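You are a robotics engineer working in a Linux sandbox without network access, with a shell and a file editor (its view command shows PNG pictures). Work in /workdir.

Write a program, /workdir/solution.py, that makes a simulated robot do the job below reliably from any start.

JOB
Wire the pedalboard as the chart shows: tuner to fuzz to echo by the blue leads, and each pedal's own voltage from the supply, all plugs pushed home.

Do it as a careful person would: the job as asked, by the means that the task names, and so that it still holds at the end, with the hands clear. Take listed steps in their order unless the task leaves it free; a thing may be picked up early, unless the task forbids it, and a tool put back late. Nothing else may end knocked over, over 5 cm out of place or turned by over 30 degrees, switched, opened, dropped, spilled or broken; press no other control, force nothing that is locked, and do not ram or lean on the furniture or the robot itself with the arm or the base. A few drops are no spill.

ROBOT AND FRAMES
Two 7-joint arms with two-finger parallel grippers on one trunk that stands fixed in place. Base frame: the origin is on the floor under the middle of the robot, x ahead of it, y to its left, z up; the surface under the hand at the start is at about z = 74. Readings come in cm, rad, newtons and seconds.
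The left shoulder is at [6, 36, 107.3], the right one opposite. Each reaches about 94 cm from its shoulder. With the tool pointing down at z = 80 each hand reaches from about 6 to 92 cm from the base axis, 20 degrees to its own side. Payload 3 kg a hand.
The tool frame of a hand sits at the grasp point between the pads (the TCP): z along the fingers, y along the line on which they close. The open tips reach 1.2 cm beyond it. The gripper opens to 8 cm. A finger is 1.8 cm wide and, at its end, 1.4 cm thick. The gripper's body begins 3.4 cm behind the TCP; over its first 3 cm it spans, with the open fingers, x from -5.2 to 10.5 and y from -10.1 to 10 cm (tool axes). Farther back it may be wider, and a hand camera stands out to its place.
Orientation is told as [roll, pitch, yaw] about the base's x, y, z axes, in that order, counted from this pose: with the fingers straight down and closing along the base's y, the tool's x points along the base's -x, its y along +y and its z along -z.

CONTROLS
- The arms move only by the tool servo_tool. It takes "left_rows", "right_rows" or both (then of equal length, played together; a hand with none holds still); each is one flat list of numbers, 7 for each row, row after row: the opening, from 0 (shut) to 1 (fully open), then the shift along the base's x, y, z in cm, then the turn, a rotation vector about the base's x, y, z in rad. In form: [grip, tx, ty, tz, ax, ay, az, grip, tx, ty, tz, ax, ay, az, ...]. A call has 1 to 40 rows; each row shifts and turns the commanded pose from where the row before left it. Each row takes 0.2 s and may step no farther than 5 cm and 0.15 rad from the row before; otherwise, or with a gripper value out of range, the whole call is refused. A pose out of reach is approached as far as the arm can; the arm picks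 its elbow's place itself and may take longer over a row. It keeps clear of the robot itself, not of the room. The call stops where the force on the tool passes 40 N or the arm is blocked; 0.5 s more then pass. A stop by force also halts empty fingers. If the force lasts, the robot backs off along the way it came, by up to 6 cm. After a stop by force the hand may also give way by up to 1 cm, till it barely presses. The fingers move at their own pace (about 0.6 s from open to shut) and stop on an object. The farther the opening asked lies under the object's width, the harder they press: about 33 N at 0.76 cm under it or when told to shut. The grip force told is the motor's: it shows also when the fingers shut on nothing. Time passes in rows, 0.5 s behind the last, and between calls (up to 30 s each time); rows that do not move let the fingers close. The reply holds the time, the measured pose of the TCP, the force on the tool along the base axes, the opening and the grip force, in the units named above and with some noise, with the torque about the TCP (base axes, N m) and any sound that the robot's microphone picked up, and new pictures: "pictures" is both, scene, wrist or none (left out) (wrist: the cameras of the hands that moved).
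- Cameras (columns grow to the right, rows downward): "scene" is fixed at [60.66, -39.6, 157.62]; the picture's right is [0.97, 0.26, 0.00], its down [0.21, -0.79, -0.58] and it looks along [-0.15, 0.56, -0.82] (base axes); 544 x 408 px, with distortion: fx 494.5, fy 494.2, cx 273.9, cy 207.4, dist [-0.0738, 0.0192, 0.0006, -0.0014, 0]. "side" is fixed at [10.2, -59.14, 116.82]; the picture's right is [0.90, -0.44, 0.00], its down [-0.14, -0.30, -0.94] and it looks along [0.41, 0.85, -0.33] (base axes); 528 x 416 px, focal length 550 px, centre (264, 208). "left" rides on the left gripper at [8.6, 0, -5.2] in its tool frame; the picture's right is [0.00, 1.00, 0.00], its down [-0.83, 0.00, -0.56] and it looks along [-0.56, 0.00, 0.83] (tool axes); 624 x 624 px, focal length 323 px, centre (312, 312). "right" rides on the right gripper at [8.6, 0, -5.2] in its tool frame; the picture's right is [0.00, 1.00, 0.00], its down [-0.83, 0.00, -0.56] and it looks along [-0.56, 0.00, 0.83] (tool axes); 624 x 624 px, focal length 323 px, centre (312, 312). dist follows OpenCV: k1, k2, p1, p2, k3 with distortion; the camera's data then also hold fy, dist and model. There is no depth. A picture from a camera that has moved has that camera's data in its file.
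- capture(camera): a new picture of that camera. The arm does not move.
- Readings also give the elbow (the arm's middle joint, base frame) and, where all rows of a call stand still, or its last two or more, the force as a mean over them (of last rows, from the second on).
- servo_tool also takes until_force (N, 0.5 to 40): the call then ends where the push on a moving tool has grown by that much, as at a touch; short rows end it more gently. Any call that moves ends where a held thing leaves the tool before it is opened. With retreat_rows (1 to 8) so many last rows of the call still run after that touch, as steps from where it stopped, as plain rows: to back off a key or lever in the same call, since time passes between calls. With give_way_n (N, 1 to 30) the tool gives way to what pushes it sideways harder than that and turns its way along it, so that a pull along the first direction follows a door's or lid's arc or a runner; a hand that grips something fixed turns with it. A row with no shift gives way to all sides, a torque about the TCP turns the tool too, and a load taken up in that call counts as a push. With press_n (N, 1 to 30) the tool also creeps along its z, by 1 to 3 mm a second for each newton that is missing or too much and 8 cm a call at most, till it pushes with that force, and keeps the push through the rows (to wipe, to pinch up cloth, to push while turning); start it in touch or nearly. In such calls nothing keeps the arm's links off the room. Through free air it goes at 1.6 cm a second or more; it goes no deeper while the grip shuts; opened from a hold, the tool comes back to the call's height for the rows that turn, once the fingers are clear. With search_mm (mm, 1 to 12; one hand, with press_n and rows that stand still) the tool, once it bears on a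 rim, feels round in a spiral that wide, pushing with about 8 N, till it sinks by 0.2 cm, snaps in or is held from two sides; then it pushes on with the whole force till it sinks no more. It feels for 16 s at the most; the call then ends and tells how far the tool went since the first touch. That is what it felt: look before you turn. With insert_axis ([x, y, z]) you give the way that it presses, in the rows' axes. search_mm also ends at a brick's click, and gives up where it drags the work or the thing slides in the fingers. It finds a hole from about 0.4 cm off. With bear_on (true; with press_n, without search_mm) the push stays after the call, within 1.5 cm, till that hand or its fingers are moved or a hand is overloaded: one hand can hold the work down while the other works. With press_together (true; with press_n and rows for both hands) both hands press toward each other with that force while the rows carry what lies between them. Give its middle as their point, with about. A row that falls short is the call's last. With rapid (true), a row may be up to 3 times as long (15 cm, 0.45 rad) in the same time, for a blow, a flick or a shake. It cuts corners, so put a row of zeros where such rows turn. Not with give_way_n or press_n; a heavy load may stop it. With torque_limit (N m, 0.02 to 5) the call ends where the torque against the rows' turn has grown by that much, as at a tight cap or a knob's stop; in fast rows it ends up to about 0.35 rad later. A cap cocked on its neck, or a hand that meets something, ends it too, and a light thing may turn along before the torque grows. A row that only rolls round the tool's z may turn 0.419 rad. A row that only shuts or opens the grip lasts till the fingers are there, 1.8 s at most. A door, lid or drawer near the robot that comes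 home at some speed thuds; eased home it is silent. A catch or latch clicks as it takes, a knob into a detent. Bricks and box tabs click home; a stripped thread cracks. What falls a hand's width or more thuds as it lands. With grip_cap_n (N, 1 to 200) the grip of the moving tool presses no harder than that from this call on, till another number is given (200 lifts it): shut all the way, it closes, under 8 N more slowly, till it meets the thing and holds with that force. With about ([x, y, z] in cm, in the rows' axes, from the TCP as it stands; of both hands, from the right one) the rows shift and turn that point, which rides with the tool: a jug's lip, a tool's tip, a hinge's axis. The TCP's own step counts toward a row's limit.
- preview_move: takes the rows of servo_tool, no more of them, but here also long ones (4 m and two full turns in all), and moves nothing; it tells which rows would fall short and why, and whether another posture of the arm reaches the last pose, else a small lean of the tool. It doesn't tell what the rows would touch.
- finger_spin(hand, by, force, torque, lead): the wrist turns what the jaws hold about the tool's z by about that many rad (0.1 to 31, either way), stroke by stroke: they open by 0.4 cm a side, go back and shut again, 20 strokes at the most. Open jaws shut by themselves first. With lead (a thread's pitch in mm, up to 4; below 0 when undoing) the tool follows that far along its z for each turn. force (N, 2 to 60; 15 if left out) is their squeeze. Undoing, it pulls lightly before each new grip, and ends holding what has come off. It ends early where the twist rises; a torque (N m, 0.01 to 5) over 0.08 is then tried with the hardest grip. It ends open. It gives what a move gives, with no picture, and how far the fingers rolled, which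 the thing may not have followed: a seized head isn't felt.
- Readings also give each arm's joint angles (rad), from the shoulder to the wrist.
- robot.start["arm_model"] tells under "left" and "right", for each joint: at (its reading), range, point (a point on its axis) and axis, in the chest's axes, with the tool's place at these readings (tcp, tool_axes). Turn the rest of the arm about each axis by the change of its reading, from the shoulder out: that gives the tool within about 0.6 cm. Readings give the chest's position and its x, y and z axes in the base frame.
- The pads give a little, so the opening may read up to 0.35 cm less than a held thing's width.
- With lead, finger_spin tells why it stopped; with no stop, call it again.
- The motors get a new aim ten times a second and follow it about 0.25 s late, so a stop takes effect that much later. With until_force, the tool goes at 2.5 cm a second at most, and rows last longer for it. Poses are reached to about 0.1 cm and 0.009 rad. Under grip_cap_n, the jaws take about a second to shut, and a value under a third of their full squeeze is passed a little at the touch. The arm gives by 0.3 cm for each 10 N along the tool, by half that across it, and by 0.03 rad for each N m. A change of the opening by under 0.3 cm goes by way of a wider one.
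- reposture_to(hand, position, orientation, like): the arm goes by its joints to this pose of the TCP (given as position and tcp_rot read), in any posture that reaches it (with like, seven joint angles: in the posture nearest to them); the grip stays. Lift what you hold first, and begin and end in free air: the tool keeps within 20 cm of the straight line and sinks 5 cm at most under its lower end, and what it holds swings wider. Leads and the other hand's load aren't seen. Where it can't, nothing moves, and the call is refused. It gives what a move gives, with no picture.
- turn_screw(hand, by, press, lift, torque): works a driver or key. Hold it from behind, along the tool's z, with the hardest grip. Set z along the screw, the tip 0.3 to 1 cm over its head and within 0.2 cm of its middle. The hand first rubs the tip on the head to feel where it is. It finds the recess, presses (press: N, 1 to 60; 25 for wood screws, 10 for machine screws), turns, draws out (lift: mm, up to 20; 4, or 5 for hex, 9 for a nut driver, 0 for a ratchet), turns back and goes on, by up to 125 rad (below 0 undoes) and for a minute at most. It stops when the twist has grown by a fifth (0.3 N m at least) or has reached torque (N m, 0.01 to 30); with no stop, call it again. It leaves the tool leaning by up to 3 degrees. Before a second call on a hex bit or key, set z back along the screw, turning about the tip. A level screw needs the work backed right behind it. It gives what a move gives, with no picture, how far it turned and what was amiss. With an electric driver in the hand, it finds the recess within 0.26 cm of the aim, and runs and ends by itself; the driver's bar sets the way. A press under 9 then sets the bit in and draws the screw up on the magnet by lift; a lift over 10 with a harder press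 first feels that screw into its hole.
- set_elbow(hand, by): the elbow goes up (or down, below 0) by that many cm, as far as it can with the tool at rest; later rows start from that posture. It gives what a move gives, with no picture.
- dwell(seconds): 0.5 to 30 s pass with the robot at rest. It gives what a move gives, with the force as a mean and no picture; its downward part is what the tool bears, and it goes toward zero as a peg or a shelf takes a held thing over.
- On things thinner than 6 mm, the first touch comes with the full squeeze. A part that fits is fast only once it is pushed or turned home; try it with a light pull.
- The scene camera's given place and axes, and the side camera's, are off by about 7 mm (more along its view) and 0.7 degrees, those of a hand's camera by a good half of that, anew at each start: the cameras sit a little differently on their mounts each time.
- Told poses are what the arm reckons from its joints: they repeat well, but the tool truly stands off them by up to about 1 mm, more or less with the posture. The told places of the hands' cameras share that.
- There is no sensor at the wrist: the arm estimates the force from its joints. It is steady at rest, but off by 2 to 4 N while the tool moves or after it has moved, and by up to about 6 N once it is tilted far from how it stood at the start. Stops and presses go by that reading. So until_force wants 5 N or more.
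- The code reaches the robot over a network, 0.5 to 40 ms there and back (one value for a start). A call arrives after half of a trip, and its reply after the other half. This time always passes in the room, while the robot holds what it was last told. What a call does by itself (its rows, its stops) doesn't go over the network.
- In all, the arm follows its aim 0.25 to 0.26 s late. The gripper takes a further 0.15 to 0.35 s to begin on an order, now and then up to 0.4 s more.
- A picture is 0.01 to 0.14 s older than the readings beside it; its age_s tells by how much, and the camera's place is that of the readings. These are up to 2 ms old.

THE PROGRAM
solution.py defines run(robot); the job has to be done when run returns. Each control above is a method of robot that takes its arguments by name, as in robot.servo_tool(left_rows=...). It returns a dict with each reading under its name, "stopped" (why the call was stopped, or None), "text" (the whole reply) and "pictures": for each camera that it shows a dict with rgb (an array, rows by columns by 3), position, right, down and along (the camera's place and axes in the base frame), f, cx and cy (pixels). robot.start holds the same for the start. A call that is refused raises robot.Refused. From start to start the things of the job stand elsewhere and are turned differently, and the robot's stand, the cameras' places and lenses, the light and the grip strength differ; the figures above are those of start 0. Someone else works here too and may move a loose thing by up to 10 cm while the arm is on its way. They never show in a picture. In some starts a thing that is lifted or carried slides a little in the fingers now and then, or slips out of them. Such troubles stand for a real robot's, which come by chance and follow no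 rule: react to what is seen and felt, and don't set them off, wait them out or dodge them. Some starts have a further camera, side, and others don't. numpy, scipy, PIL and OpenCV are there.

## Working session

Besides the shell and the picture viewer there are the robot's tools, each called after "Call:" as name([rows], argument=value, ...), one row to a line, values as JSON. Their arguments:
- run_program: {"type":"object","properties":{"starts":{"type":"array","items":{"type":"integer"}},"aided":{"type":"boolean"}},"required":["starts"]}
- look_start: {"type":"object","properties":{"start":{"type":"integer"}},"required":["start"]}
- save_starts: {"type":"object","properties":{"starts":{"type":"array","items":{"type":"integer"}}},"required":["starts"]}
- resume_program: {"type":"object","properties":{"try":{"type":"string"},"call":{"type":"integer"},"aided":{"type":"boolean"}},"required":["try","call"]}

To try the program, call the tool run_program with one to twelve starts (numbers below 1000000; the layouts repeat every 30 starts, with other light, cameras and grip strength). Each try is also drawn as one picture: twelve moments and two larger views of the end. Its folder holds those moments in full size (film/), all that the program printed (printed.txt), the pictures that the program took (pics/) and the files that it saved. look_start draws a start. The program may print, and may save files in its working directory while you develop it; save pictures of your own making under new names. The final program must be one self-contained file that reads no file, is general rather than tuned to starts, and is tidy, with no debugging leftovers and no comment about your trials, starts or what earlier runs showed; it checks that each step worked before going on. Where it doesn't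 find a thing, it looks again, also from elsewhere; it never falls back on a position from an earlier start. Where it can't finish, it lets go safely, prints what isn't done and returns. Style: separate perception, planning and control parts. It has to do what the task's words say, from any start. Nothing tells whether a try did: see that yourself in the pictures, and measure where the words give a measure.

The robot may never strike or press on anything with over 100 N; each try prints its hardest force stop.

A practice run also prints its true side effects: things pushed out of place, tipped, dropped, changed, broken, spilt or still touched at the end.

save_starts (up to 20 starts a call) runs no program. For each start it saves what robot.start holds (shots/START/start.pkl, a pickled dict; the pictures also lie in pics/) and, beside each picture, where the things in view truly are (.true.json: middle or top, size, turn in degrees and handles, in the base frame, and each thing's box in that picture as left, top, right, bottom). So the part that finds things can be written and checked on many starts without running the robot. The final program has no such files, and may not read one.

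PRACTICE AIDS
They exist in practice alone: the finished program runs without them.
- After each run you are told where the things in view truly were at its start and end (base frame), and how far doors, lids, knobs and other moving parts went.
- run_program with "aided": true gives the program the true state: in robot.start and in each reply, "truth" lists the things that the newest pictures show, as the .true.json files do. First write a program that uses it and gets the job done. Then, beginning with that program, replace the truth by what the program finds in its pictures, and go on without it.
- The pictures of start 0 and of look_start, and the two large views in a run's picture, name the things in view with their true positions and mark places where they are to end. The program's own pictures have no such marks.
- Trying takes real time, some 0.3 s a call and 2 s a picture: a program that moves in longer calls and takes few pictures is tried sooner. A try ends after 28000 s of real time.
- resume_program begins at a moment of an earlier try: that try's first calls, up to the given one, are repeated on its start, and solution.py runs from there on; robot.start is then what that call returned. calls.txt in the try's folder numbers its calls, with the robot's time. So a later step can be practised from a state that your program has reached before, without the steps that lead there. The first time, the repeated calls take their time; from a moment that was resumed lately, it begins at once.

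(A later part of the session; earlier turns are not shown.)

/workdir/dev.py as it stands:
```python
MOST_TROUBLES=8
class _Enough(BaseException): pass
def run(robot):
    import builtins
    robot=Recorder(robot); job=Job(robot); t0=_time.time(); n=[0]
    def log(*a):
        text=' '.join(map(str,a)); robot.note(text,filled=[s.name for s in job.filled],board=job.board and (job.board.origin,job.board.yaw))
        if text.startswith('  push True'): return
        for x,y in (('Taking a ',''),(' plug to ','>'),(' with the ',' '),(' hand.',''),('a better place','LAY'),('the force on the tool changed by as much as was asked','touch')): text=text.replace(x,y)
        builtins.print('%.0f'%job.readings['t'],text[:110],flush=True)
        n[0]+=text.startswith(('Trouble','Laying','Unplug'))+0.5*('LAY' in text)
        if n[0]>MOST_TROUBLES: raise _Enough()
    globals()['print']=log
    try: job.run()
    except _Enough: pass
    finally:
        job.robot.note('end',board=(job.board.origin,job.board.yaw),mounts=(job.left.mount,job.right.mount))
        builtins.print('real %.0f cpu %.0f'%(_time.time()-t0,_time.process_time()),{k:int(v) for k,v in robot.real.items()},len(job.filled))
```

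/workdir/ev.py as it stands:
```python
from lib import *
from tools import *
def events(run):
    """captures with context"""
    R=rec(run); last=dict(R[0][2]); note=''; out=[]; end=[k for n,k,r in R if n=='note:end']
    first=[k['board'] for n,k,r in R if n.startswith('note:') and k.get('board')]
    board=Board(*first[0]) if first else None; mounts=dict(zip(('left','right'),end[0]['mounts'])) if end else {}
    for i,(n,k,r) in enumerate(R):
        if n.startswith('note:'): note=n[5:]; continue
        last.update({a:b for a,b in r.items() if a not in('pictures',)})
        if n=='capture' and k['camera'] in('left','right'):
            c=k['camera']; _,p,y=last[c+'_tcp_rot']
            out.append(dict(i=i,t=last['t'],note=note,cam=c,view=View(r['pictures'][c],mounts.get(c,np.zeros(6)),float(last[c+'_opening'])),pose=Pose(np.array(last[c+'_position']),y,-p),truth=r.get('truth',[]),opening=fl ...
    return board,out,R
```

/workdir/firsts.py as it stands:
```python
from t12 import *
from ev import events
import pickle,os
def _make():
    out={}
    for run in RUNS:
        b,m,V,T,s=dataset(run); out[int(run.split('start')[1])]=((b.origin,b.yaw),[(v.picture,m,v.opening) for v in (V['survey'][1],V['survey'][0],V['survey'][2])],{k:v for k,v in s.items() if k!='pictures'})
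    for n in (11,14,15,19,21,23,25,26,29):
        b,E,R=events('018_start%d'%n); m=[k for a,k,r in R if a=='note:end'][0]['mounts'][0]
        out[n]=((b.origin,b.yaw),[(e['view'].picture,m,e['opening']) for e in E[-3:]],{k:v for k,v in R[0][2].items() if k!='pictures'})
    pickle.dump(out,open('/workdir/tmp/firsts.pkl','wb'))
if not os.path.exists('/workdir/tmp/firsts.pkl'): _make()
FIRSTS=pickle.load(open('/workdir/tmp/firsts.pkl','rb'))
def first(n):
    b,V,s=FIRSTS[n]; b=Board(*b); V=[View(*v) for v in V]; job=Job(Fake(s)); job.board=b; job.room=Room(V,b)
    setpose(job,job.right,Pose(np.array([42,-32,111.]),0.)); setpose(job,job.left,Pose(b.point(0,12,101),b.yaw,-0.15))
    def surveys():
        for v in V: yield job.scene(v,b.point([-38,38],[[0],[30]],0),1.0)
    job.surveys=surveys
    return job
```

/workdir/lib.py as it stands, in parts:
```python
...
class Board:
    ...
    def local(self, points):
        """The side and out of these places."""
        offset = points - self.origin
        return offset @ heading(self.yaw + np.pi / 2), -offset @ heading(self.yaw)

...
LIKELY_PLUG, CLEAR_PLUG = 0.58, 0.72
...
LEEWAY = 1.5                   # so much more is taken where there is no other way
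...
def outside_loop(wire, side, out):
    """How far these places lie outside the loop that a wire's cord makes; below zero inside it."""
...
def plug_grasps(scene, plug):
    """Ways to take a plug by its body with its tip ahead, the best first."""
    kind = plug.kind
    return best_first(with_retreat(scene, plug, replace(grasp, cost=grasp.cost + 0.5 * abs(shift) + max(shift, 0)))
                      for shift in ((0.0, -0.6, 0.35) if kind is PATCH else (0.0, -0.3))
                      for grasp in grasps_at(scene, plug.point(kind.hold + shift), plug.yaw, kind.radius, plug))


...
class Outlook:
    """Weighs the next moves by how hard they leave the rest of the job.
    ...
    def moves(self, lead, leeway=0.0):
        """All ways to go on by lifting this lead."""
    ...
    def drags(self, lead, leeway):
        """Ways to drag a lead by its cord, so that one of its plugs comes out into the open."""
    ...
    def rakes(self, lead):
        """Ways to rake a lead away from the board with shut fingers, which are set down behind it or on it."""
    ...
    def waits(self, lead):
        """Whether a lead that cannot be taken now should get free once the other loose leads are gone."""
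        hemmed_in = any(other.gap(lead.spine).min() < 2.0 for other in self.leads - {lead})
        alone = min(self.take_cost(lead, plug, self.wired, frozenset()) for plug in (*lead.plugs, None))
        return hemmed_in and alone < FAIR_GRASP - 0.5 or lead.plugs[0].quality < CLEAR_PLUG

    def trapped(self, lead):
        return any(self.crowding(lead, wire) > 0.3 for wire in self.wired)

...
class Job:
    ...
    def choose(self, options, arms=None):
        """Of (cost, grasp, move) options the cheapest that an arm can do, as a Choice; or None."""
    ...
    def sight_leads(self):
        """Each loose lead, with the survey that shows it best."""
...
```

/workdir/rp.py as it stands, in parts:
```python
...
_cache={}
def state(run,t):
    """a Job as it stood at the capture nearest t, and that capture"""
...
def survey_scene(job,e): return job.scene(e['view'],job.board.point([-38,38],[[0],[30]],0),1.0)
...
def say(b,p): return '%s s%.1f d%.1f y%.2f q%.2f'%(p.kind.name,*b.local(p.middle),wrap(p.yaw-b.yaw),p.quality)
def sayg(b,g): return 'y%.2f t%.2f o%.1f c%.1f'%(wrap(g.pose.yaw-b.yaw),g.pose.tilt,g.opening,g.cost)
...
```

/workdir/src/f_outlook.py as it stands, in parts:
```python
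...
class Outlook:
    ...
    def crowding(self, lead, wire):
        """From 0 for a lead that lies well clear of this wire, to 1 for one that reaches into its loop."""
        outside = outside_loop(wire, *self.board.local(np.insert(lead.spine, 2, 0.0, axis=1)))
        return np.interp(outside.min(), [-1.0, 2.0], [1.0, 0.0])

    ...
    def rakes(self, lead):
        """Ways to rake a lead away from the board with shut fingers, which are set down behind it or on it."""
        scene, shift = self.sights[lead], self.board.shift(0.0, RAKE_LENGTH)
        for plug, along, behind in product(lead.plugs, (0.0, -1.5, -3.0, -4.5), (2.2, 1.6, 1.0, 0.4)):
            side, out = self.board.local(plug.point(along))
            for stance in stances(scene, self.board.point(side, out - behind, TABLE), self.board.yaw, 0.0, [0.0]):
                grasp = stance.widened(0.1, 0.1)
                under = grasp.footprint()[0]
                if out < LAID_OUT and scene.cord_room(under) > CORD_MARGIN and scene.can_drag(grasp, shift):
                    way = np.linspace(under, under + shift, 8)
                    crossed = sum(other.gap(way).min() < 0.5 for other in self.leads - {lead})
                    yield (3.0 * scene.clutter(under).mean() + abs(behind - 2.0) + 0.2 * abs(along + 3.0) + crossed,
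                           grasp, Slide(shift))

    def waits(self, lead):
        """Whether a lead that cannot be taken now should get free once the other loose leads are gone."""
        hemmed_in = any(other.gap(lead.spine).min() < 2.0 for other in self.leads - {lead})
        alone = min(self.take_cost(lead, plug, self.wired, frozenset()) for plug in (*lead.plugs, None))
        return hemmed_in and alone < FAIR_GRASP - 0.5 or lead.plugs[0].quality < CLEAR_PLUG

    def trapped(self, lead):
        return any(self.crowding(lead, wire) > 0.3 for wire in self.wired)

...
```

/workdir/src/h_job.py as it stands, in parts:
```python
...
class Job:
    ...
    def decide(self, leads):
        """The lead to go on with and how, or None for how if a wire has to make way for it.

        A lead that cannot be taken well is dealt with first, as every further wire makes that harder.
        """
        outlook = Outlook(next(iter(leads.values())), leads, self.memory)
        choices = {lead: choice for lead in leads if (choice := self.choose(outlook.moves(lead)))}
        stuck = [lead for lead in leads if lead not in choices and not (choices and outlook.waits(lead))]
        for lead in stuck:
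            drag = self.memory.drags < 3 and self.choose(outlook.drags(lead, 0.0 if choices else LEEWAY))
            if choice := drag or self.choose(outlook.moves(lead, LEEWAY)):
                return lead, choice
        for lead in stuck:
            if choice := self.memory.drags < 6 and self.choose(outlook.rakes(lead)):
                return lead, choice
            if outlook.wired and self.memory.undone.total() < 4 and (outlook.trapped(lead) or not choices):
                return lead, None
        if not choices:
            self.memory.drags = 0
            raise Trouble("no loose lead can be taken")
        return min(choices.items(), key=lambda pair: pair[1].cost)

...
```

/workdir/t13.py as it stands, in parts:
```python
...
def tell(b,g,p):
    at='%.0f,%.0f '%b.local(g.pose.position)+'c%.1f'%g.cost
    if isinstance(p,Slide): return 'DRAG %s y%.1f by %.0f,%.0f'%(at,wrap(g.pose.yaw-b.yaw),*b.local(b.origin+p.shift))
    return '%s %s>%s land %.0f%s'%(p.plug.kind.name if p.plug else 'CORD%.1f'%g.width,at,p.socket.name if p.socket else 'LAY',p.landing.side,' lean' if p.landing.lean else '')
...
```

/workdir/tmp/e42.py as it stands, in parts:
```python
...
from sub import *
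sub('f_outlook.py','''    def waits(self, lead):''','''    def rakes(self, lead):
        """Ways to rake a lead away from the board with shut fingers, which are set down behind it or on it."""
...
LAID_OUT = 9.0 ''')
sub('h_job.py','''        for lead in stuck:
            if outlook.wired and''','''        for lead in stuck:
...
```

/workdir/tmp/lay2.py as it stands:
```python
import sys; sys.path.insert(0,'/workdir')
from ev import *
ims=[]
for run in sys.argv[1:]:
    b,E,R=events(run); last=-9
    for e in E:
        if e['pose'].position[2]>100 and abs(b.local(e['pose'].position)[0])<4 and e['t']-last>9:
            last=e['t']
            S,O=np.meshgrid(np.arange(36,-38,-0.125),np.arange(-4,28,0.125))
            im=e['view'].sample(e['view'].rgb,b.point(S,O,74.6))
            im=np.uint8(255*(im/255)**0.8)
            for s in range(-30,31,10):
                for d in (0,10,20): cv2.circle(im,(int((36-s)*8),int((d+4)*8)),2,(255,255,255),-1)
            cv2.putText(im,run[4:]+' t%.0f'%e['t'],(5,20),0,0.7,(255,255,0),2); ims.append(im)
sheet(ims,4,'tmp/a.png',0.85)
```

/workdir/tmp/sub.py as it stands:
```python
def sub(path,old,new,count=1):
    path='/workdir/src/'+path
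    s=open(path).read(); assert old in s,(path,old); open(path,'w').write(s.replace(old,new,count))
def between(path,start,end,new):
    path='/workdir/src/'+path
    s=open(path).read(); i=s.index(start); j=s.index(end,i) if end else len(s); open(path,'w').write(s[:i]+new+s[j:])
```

Call:
resume_program(try="033_start50", call=93, aided=true)

```text
start 50: the program ran to its end; ended at 771 s after 284 calls; force stops 0; side effects: none; picture: runs/034_start50/film.png
truly, at the start (base frame, cm): blue patch lead middle [44.0, 29.5, 74.3]; patch plug middle [44.3, 41.1, 74.7], turned -12.0 degrees; patch plug middle [48.4, 40.2, 74.7], turned -12.0 degrees; blue patch lead middle [52.5, 18.2, 74.5]; patch plug middle [56.5, 7.3, 74.7], turned -169.0 degrees; patch plug middle [53.3, 6.8, 74.7], turned -166.0 degrees; black power lead middle [55.3, 27.8, 74.3]; power plug middle [52.5, 37.9, 74.5], turned 4.0 degrees; power plug middle [56.6, 38.2, 74.5], turned 4.0 degrees; black power lead middle [45.9, 4.9, 74.3]; power plug middle [46.7, -5.6, 74.5], turned 173.0 degrees; power plug middle [42.6, -5.0, 74.5], turned 173.0 degrees; door lever middle [28.9, 60.1, 102.1], turned to -0.0 degrees (shut 0.0, open 40.0); fuse middle [52.5, -13.4, 76.0], turned -90.0 degrees; small valve middle [58.4, -13.4, 78.2], turned -30.0 degrees; pilot bulb middle [52.5, -18.6, 76.5], turned -90.0 degrees
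truly, at the end (base frame, cm): blue patch lead middle [40.1, 38.6, 73.7]; patch plug middle [49.0, 31.7, 74.7], turned 69.0 degrees; patch plug middle [52.4, 39.6, 74.7], turned 85.0 degrees; blue patch lead middle [43.0, 2.6, 74.4]; patch plug middle [54.5, 2.1, 74.7], turned -106.0 degrees; patch plug middle [54.0, 0.5, 74.7], turned -89.0 degrees; black power lead middle [64.4, 32.9, 74.3]; power plug middle [58.9, 41.9, 74.5], turned 24.0 degrees; power plug middle [60.3, 41.9, 74.5], turned 34.0 degrees; black power lead middle [39.6, 25.2, 74.0]; power plug middle [48.3, 29.5, 74.7], turned -88.0 degrees; power plug middle [50.5, 25.1, 74.7], turned -77.0 degrees; small valve middle [58.4, -13.4, 78.2], turned -30.0 degrees; fuse middle [52.5, -13.4, 76.0], turned -90.0 degrees; rectifier valve middle [64.2, -13.4, 79.4], turned -65.0 degrees; pedalboard middle [68.1, 20.5, 77.9], turned -88.0 degrees
truly, parts that move: door lever turns from 0 (shut) to 40 (open) degrees: -0 at the start, -0 to -0 on the way, -0 at the end
216 Raking a blue lead away from the board left
248 Raking a blue lead away from the board left
276 Dragging a blue lead into the open left
300 Unplugging fuzz 9 V to make way for another lead.
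318 Laying the lead in supply 9 V again left
373 Unplugging fuzz out to make way for another lead.
393 Laying the lead in echo in again left
434 blue>fuzz in left
488 Laying the lead in fuzz in again left
529 blue>tuner out left
580 blue>fuzz in left
615 Unplugging fuzz in to make way for another lead.
638 Laying the lead in tuner out again left
680 blue>LAY left
726 blue>LAY left
772 blue>LAY left
real 1094 cpu 99 {'servo_tool': 848, 'capture': 70, 'dwell': 71, 'reposture_to': 22} 0
```

```bash
cd /workdir && python tmp/lay2.py 034_start50
```

```text
(no output)
```

View /workdir/tmp/a.png

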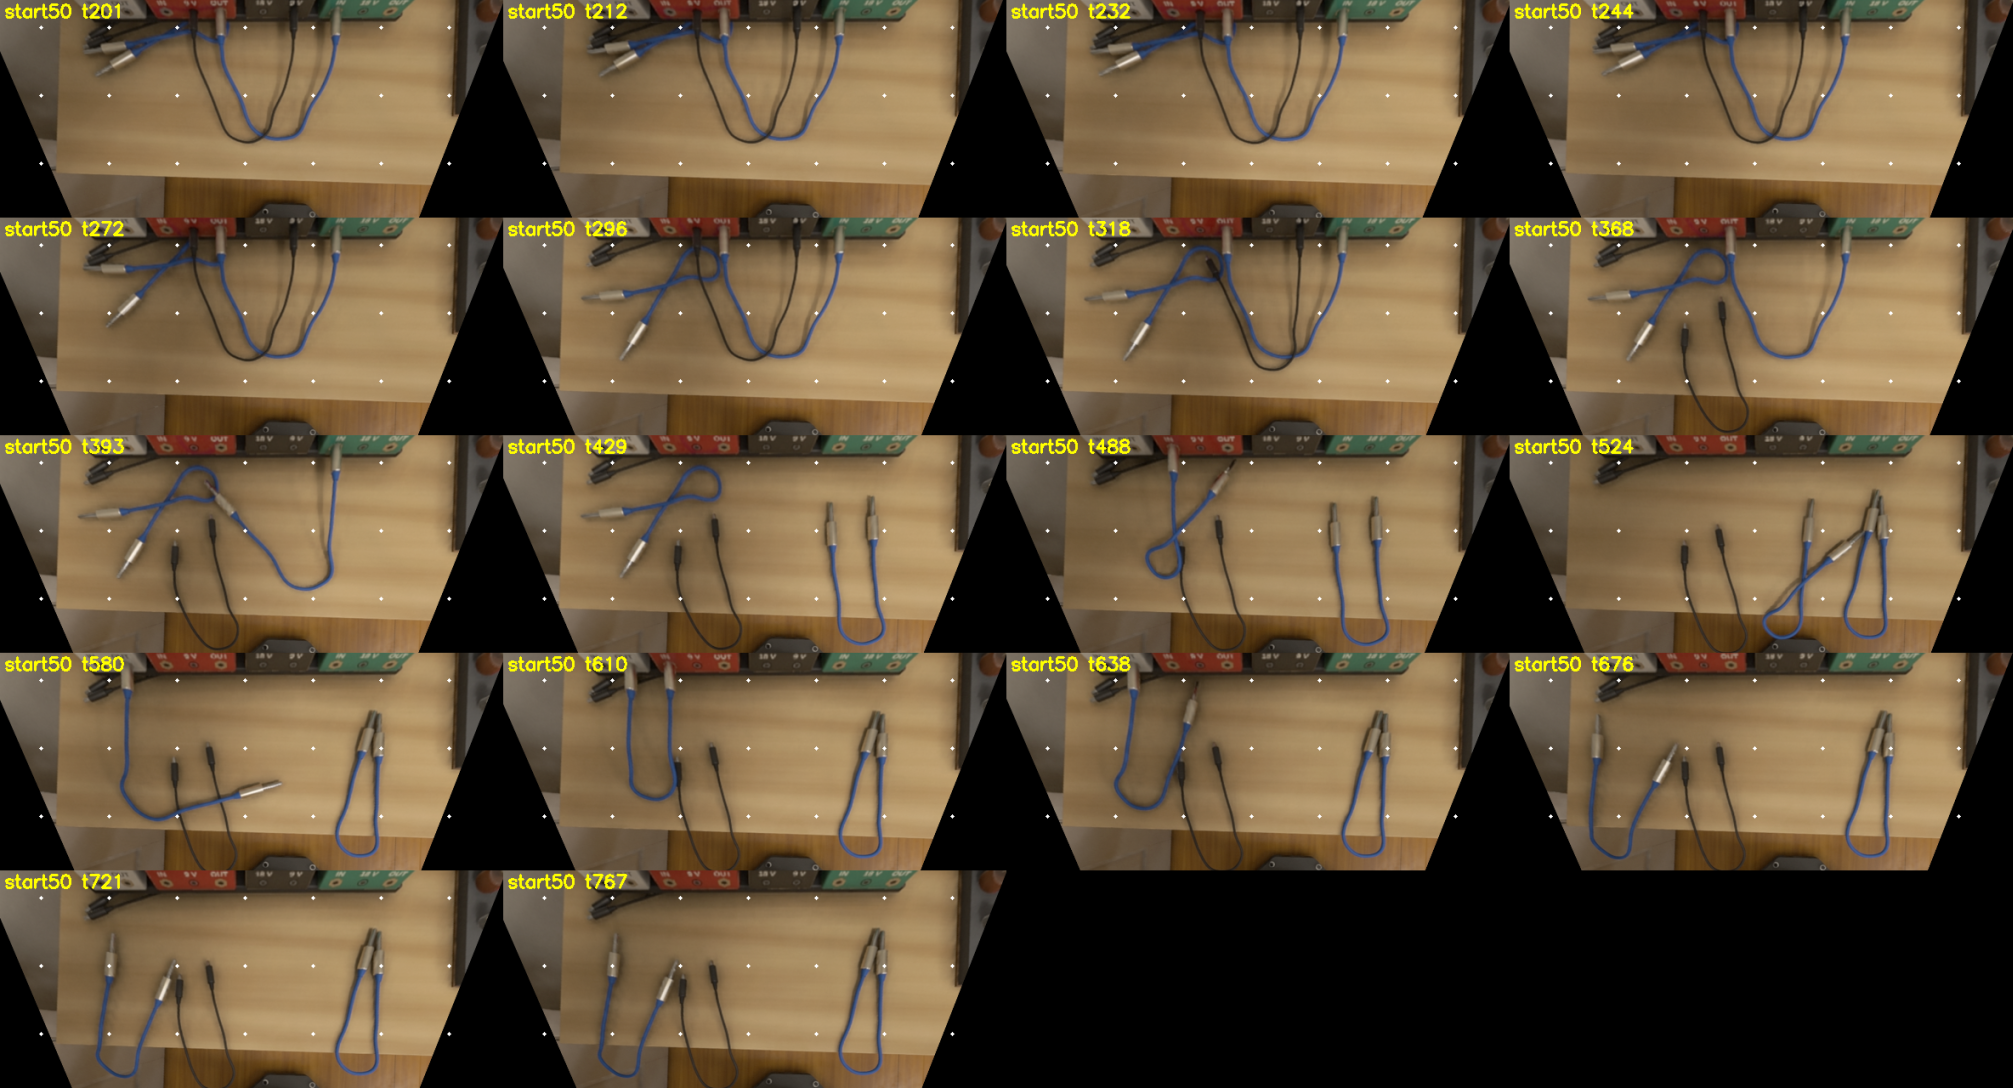

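```bash
cd /workdir && cat > tmp/q4.py <<'E'
import sys; sys.path.insert(0,'/workdir')
from t13 import *
from rp import _cache
for a in sys.argv[1:]:
    run,t=a.split(':'); t=float(t)
    job,e=state(run,t); b=job.board
    es=[x for x in _cache[run][1] if e['t']<=x['t']<e['t']+6 and x['pose'].position[2]>100]
    job.surveys=lambda:(survey_scene(job,x) for x in es)
    leads=job.sight_leads(); o=Outlook(next(iter(leads.values())),leads,job.memory)
    print(a,len(es),[s.name for s in job.filled])
    for l in leads:
        c=job.choose(o.moves(l)); d=job.choose(o.drags(l,0.0)) if not c else None; r=job.choose(o.rakes(l)) if not c else None
        print('  ',[say(b,p) for p in l.plugs],'fl%.1f'%l.flaws,'waits',o.waits(l),'trapped',o.trapped(l),*[x and tell(b,x.grasp,x.move) for x in(c,d,r)],sep=' | ')
        if not c: print('      ',[[sayg(b,g) for g in plug_grasps(leads[l],p)[:3]] for p in l.plugs])
E
python tmp/q4.py 034_start50:296 034_start50:368 034_start50:429 034_start50:610 034_start50:676
```

```text
034_start50:296 3 ['echo in', 'fuzz out', 'supply 9 V', 'fuzz 9 V']
   | ['blue s16.8 d13.7 y2.58 q0.96', 'blue s21.0 d7.4 y1.67 q0.93'] | fl3.1 | waits | True | trapped | True | blue 16,13 c0.0>LAY land 14 | None | None
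   | ['black s21.8 d2.1 y1.91 q0.83'] | fl7.4 | waits | False | trapped | True | None | None | None
       [[]]
034_start50:368 3 ['echo in', 'fuzz out', 'fuzz 9 V']
   | ['blue s21.0 d7.5 y1.68 q0.92', 'blue s16.8 d13.8 y2.59 q0.96'] | fl1.7 | waits | True | trapped | True | blue 16,13 c0.0>LAY land 18 | None | None
   | ['black s10.3 d13.6 y-0.03 q0.95', 'black s4.9 d9.8 y0.10 q0.88'] | fl4.9 | waits | False | trapped | False | black 10,14 c0.1>LAY land -22 | None | None
   | ['black s21.7 d2.2 y1.91 q0.82'] | fl12.0 | waits | False | trapped | True | None | None | None
       [[]]
034_start50:429 3 ['fuzz out']
   | ['blue s21.1 d7.4 y1.69 q0.95', 'blue s16.9 d13.7 y2.57 q0.96'] | fl1.9 | waits | True | trapped | False | blue 16,13 c0.0>LAY land -7 | None | None
   | ['black s10.5 d13.6 y-0.05 q0.90', 'black s4.9 d9.8 y0.03 q0.86'] | fl1.9 | waits | False | trapped | False | black 10,14 c0.3>LAY land -1 | None | None
   | ['blue s-12.2 d9.4 y0.05 q0.88', 'blue s-18.3 d8.6 y0.03 q0.83'] | fl1.0 | waits | False | trapped | False | blue -12,11 c0.0>LAY land -21 | None | None
   | ['black s21.8 d2.1 y1.90 q0.82'] | fl12.0 | waits | False | trapped | False | None | None | None
       [[]]
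034_start50:610 3 ['tuner out', 'fuzz in']
   | ['black s10.4 d13.3 y0.02 q0.83', 'black s5.2 d11.1 y0.15 q0.93'] | fl2.6 | waits | True | trapped | True | black 5,12 c0.4>LAY land 23 | None | None
   | ['blue s-19.7 d8.5 y-0.03 q0.72', 'blue s-18.0 d7.9 y-0.30 q0.73'] | fl1.4 | waits | False | trapped | False | blue -20,10 c2.4>LAY land -14 | None | None
   | ['black s21.4 d1.4 y1.65 q0.82'] | fl9.5 | waits | False | trapped | True | None | None | None
       [[]]
034_start50:676 3 ['fuzz in']
   | ['blue s13.2 d12.5 y-0.49 q0.98', 'blue s23.2 d8.7 y-0.03 q0.98'] | fl4.1 | waits | True | trapped | False | blue 23,10 c0.4>LAY land 18 | None | None
   | ['black s10.5 d13.3 y0.02 q0.89', 'black s5.3 d11.2 y0.09 q0.94'] | fl3.1 | waits | True | trapped | False | black 5,12 c0.4>LAY land 23 | None | None
   | ['blue s-19.6 d8.4 y-0.02 q0.70', 'blue s-17.9 d7.9 y-0.29 q0.72'] | fl1.3 | waits | True | trapped | False | blue -20,10 c2.6>LAY land -14 | None | None
   | ['black s21.6 d2.2 y1.92 q0.80'] | fl12.0 | waits | False | trapped | False | None | None | None
       [[]]
```

```bash
cd /workdir && cat > tmp/e43.py <<'E'
import sys; sys.path.insert(0,'/workdir/tmp')
from sub import *
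sub('f_outlook.py','(0.0, -1.5, -3.0, -4.5), (2.2, 1.6, 1.0, 0.4))','np.arange(1.5, -5.0, -1.5), np.arange(2.2, -0.5, -0.6))')
sub('f_outlook.py','''        return any(self.crowding(lead, wire) > 0.3 for wire in self.wired)''','''        """Whether a plug of this lead lies under or beside a finished wire."""
        side, out = self.board.local(np.array([plug.middle for plug in lead.plugs]))
        return any(outside_loop(wire, side, out).min() < 5.0 for wire in self.wired)''')
sub('f_outlook.py',''' or lead.plugs[0].quality < CLEAR_PLUG
''','''
''')
between('h_job.py','        stuck = [lead for lead in leads','        if not choices:','''        stuck = [lead for lead in leads if lead not in choices and not (choices and outlook.waits(lead))]
        surely_stuck = [lead for lead in stuck if lead.plugs[0].quality > CLEAR_PLUG or not choices]
        for lead in surely_stuck:
            drag = self.memory.drags < 3 and self.choose(outlook.drags(lead, 0.0 if choices else LEEWAY))
            if choice := drag or self.choose(outlook.moves(lead, LEEWAY)):
                return lead, choice
        for lead in stuck:
            if choice := self.memory.drags < 7 and self.choose(outlook.rakes(lead)):
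                return lead, choice
        for lead in surely_stuck:
            if outlook.wired and self.memory.undone.total() < 4 and (outlook.trapped(lead) or not choices):
                return lead, None
''')
E
python tmp/e43.py && python build.py dev.py && python tmp/q4.py 034_start50:296 034_start50:610 034_start50:676 | grep -A1 "black s21"; sed -n '/def decide/,/def begin_wire/p' src/h_job.py
```

```text
   | ['black s21.8 d2.1 y1.91 q0.83'] | fl7.4 | waits | False | trapped | False | None | None | DRAG 23,3 c1.7 y0.0 by 0,9
       [[]]
--
   | ['black s21.4 d1.4 y1.65 q0.82'] | fl9.5 | waits | False | trapped | False | None | None | None
       [[]]
--
   | ['black s21.6 d2.2 y1.92 q0.80'] | fl12.0 | waits | False | trapped | False | None | None | DRAG 23,3 c1.6 y0.0 by 0,9
       [[]]
    def decide(self, leads):
        """The lead to go on with and how, or None for how if a wire has to make way for it.

        A lead that cannot be taken well is dealt with first, as every further wire makes that harder.
        """
        outlook = Outlook(next(iter(leads.values())), leads, self.memory)
        choices = {lead: choice for lead in leads if (choice := self.choose(outlook.moves(lead)))}
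        stuck = [lead for lead in leads if lead not in choices and not (choices and outlook.waits(lead))]
        surely_stuck = [lead for lead in stuck if lead.plugs[0].quality > CLEAR_PLUG or not choices]
        for lead in surely_stuck:
            drag = self.memory.drags < 3 and self.choose(outlook.drags(lead, 0.0 if choices else LEEWAY))
            if choice := drag or self.choose(outlook.moves(lead, LEEWAY)):
                return lead, choice
        for lead in stuck:
            if choice := self.memory.drags < 7 and self.choose(outlook.rakes(lead)):
                return lead, choice
        for lead in surely_stuck:
            if outlook.wired and self.memory.undone.total() < 4 and (outlook.trapped(lead) or not choices):
                return lead, None
        if not choices:
            self.memory.drags = 0
            raise Trouble("no loose lead can be taken")
        return min(choices.items(), key=lambda pair: pair[1].cost)

    def begin_wire(self):
```

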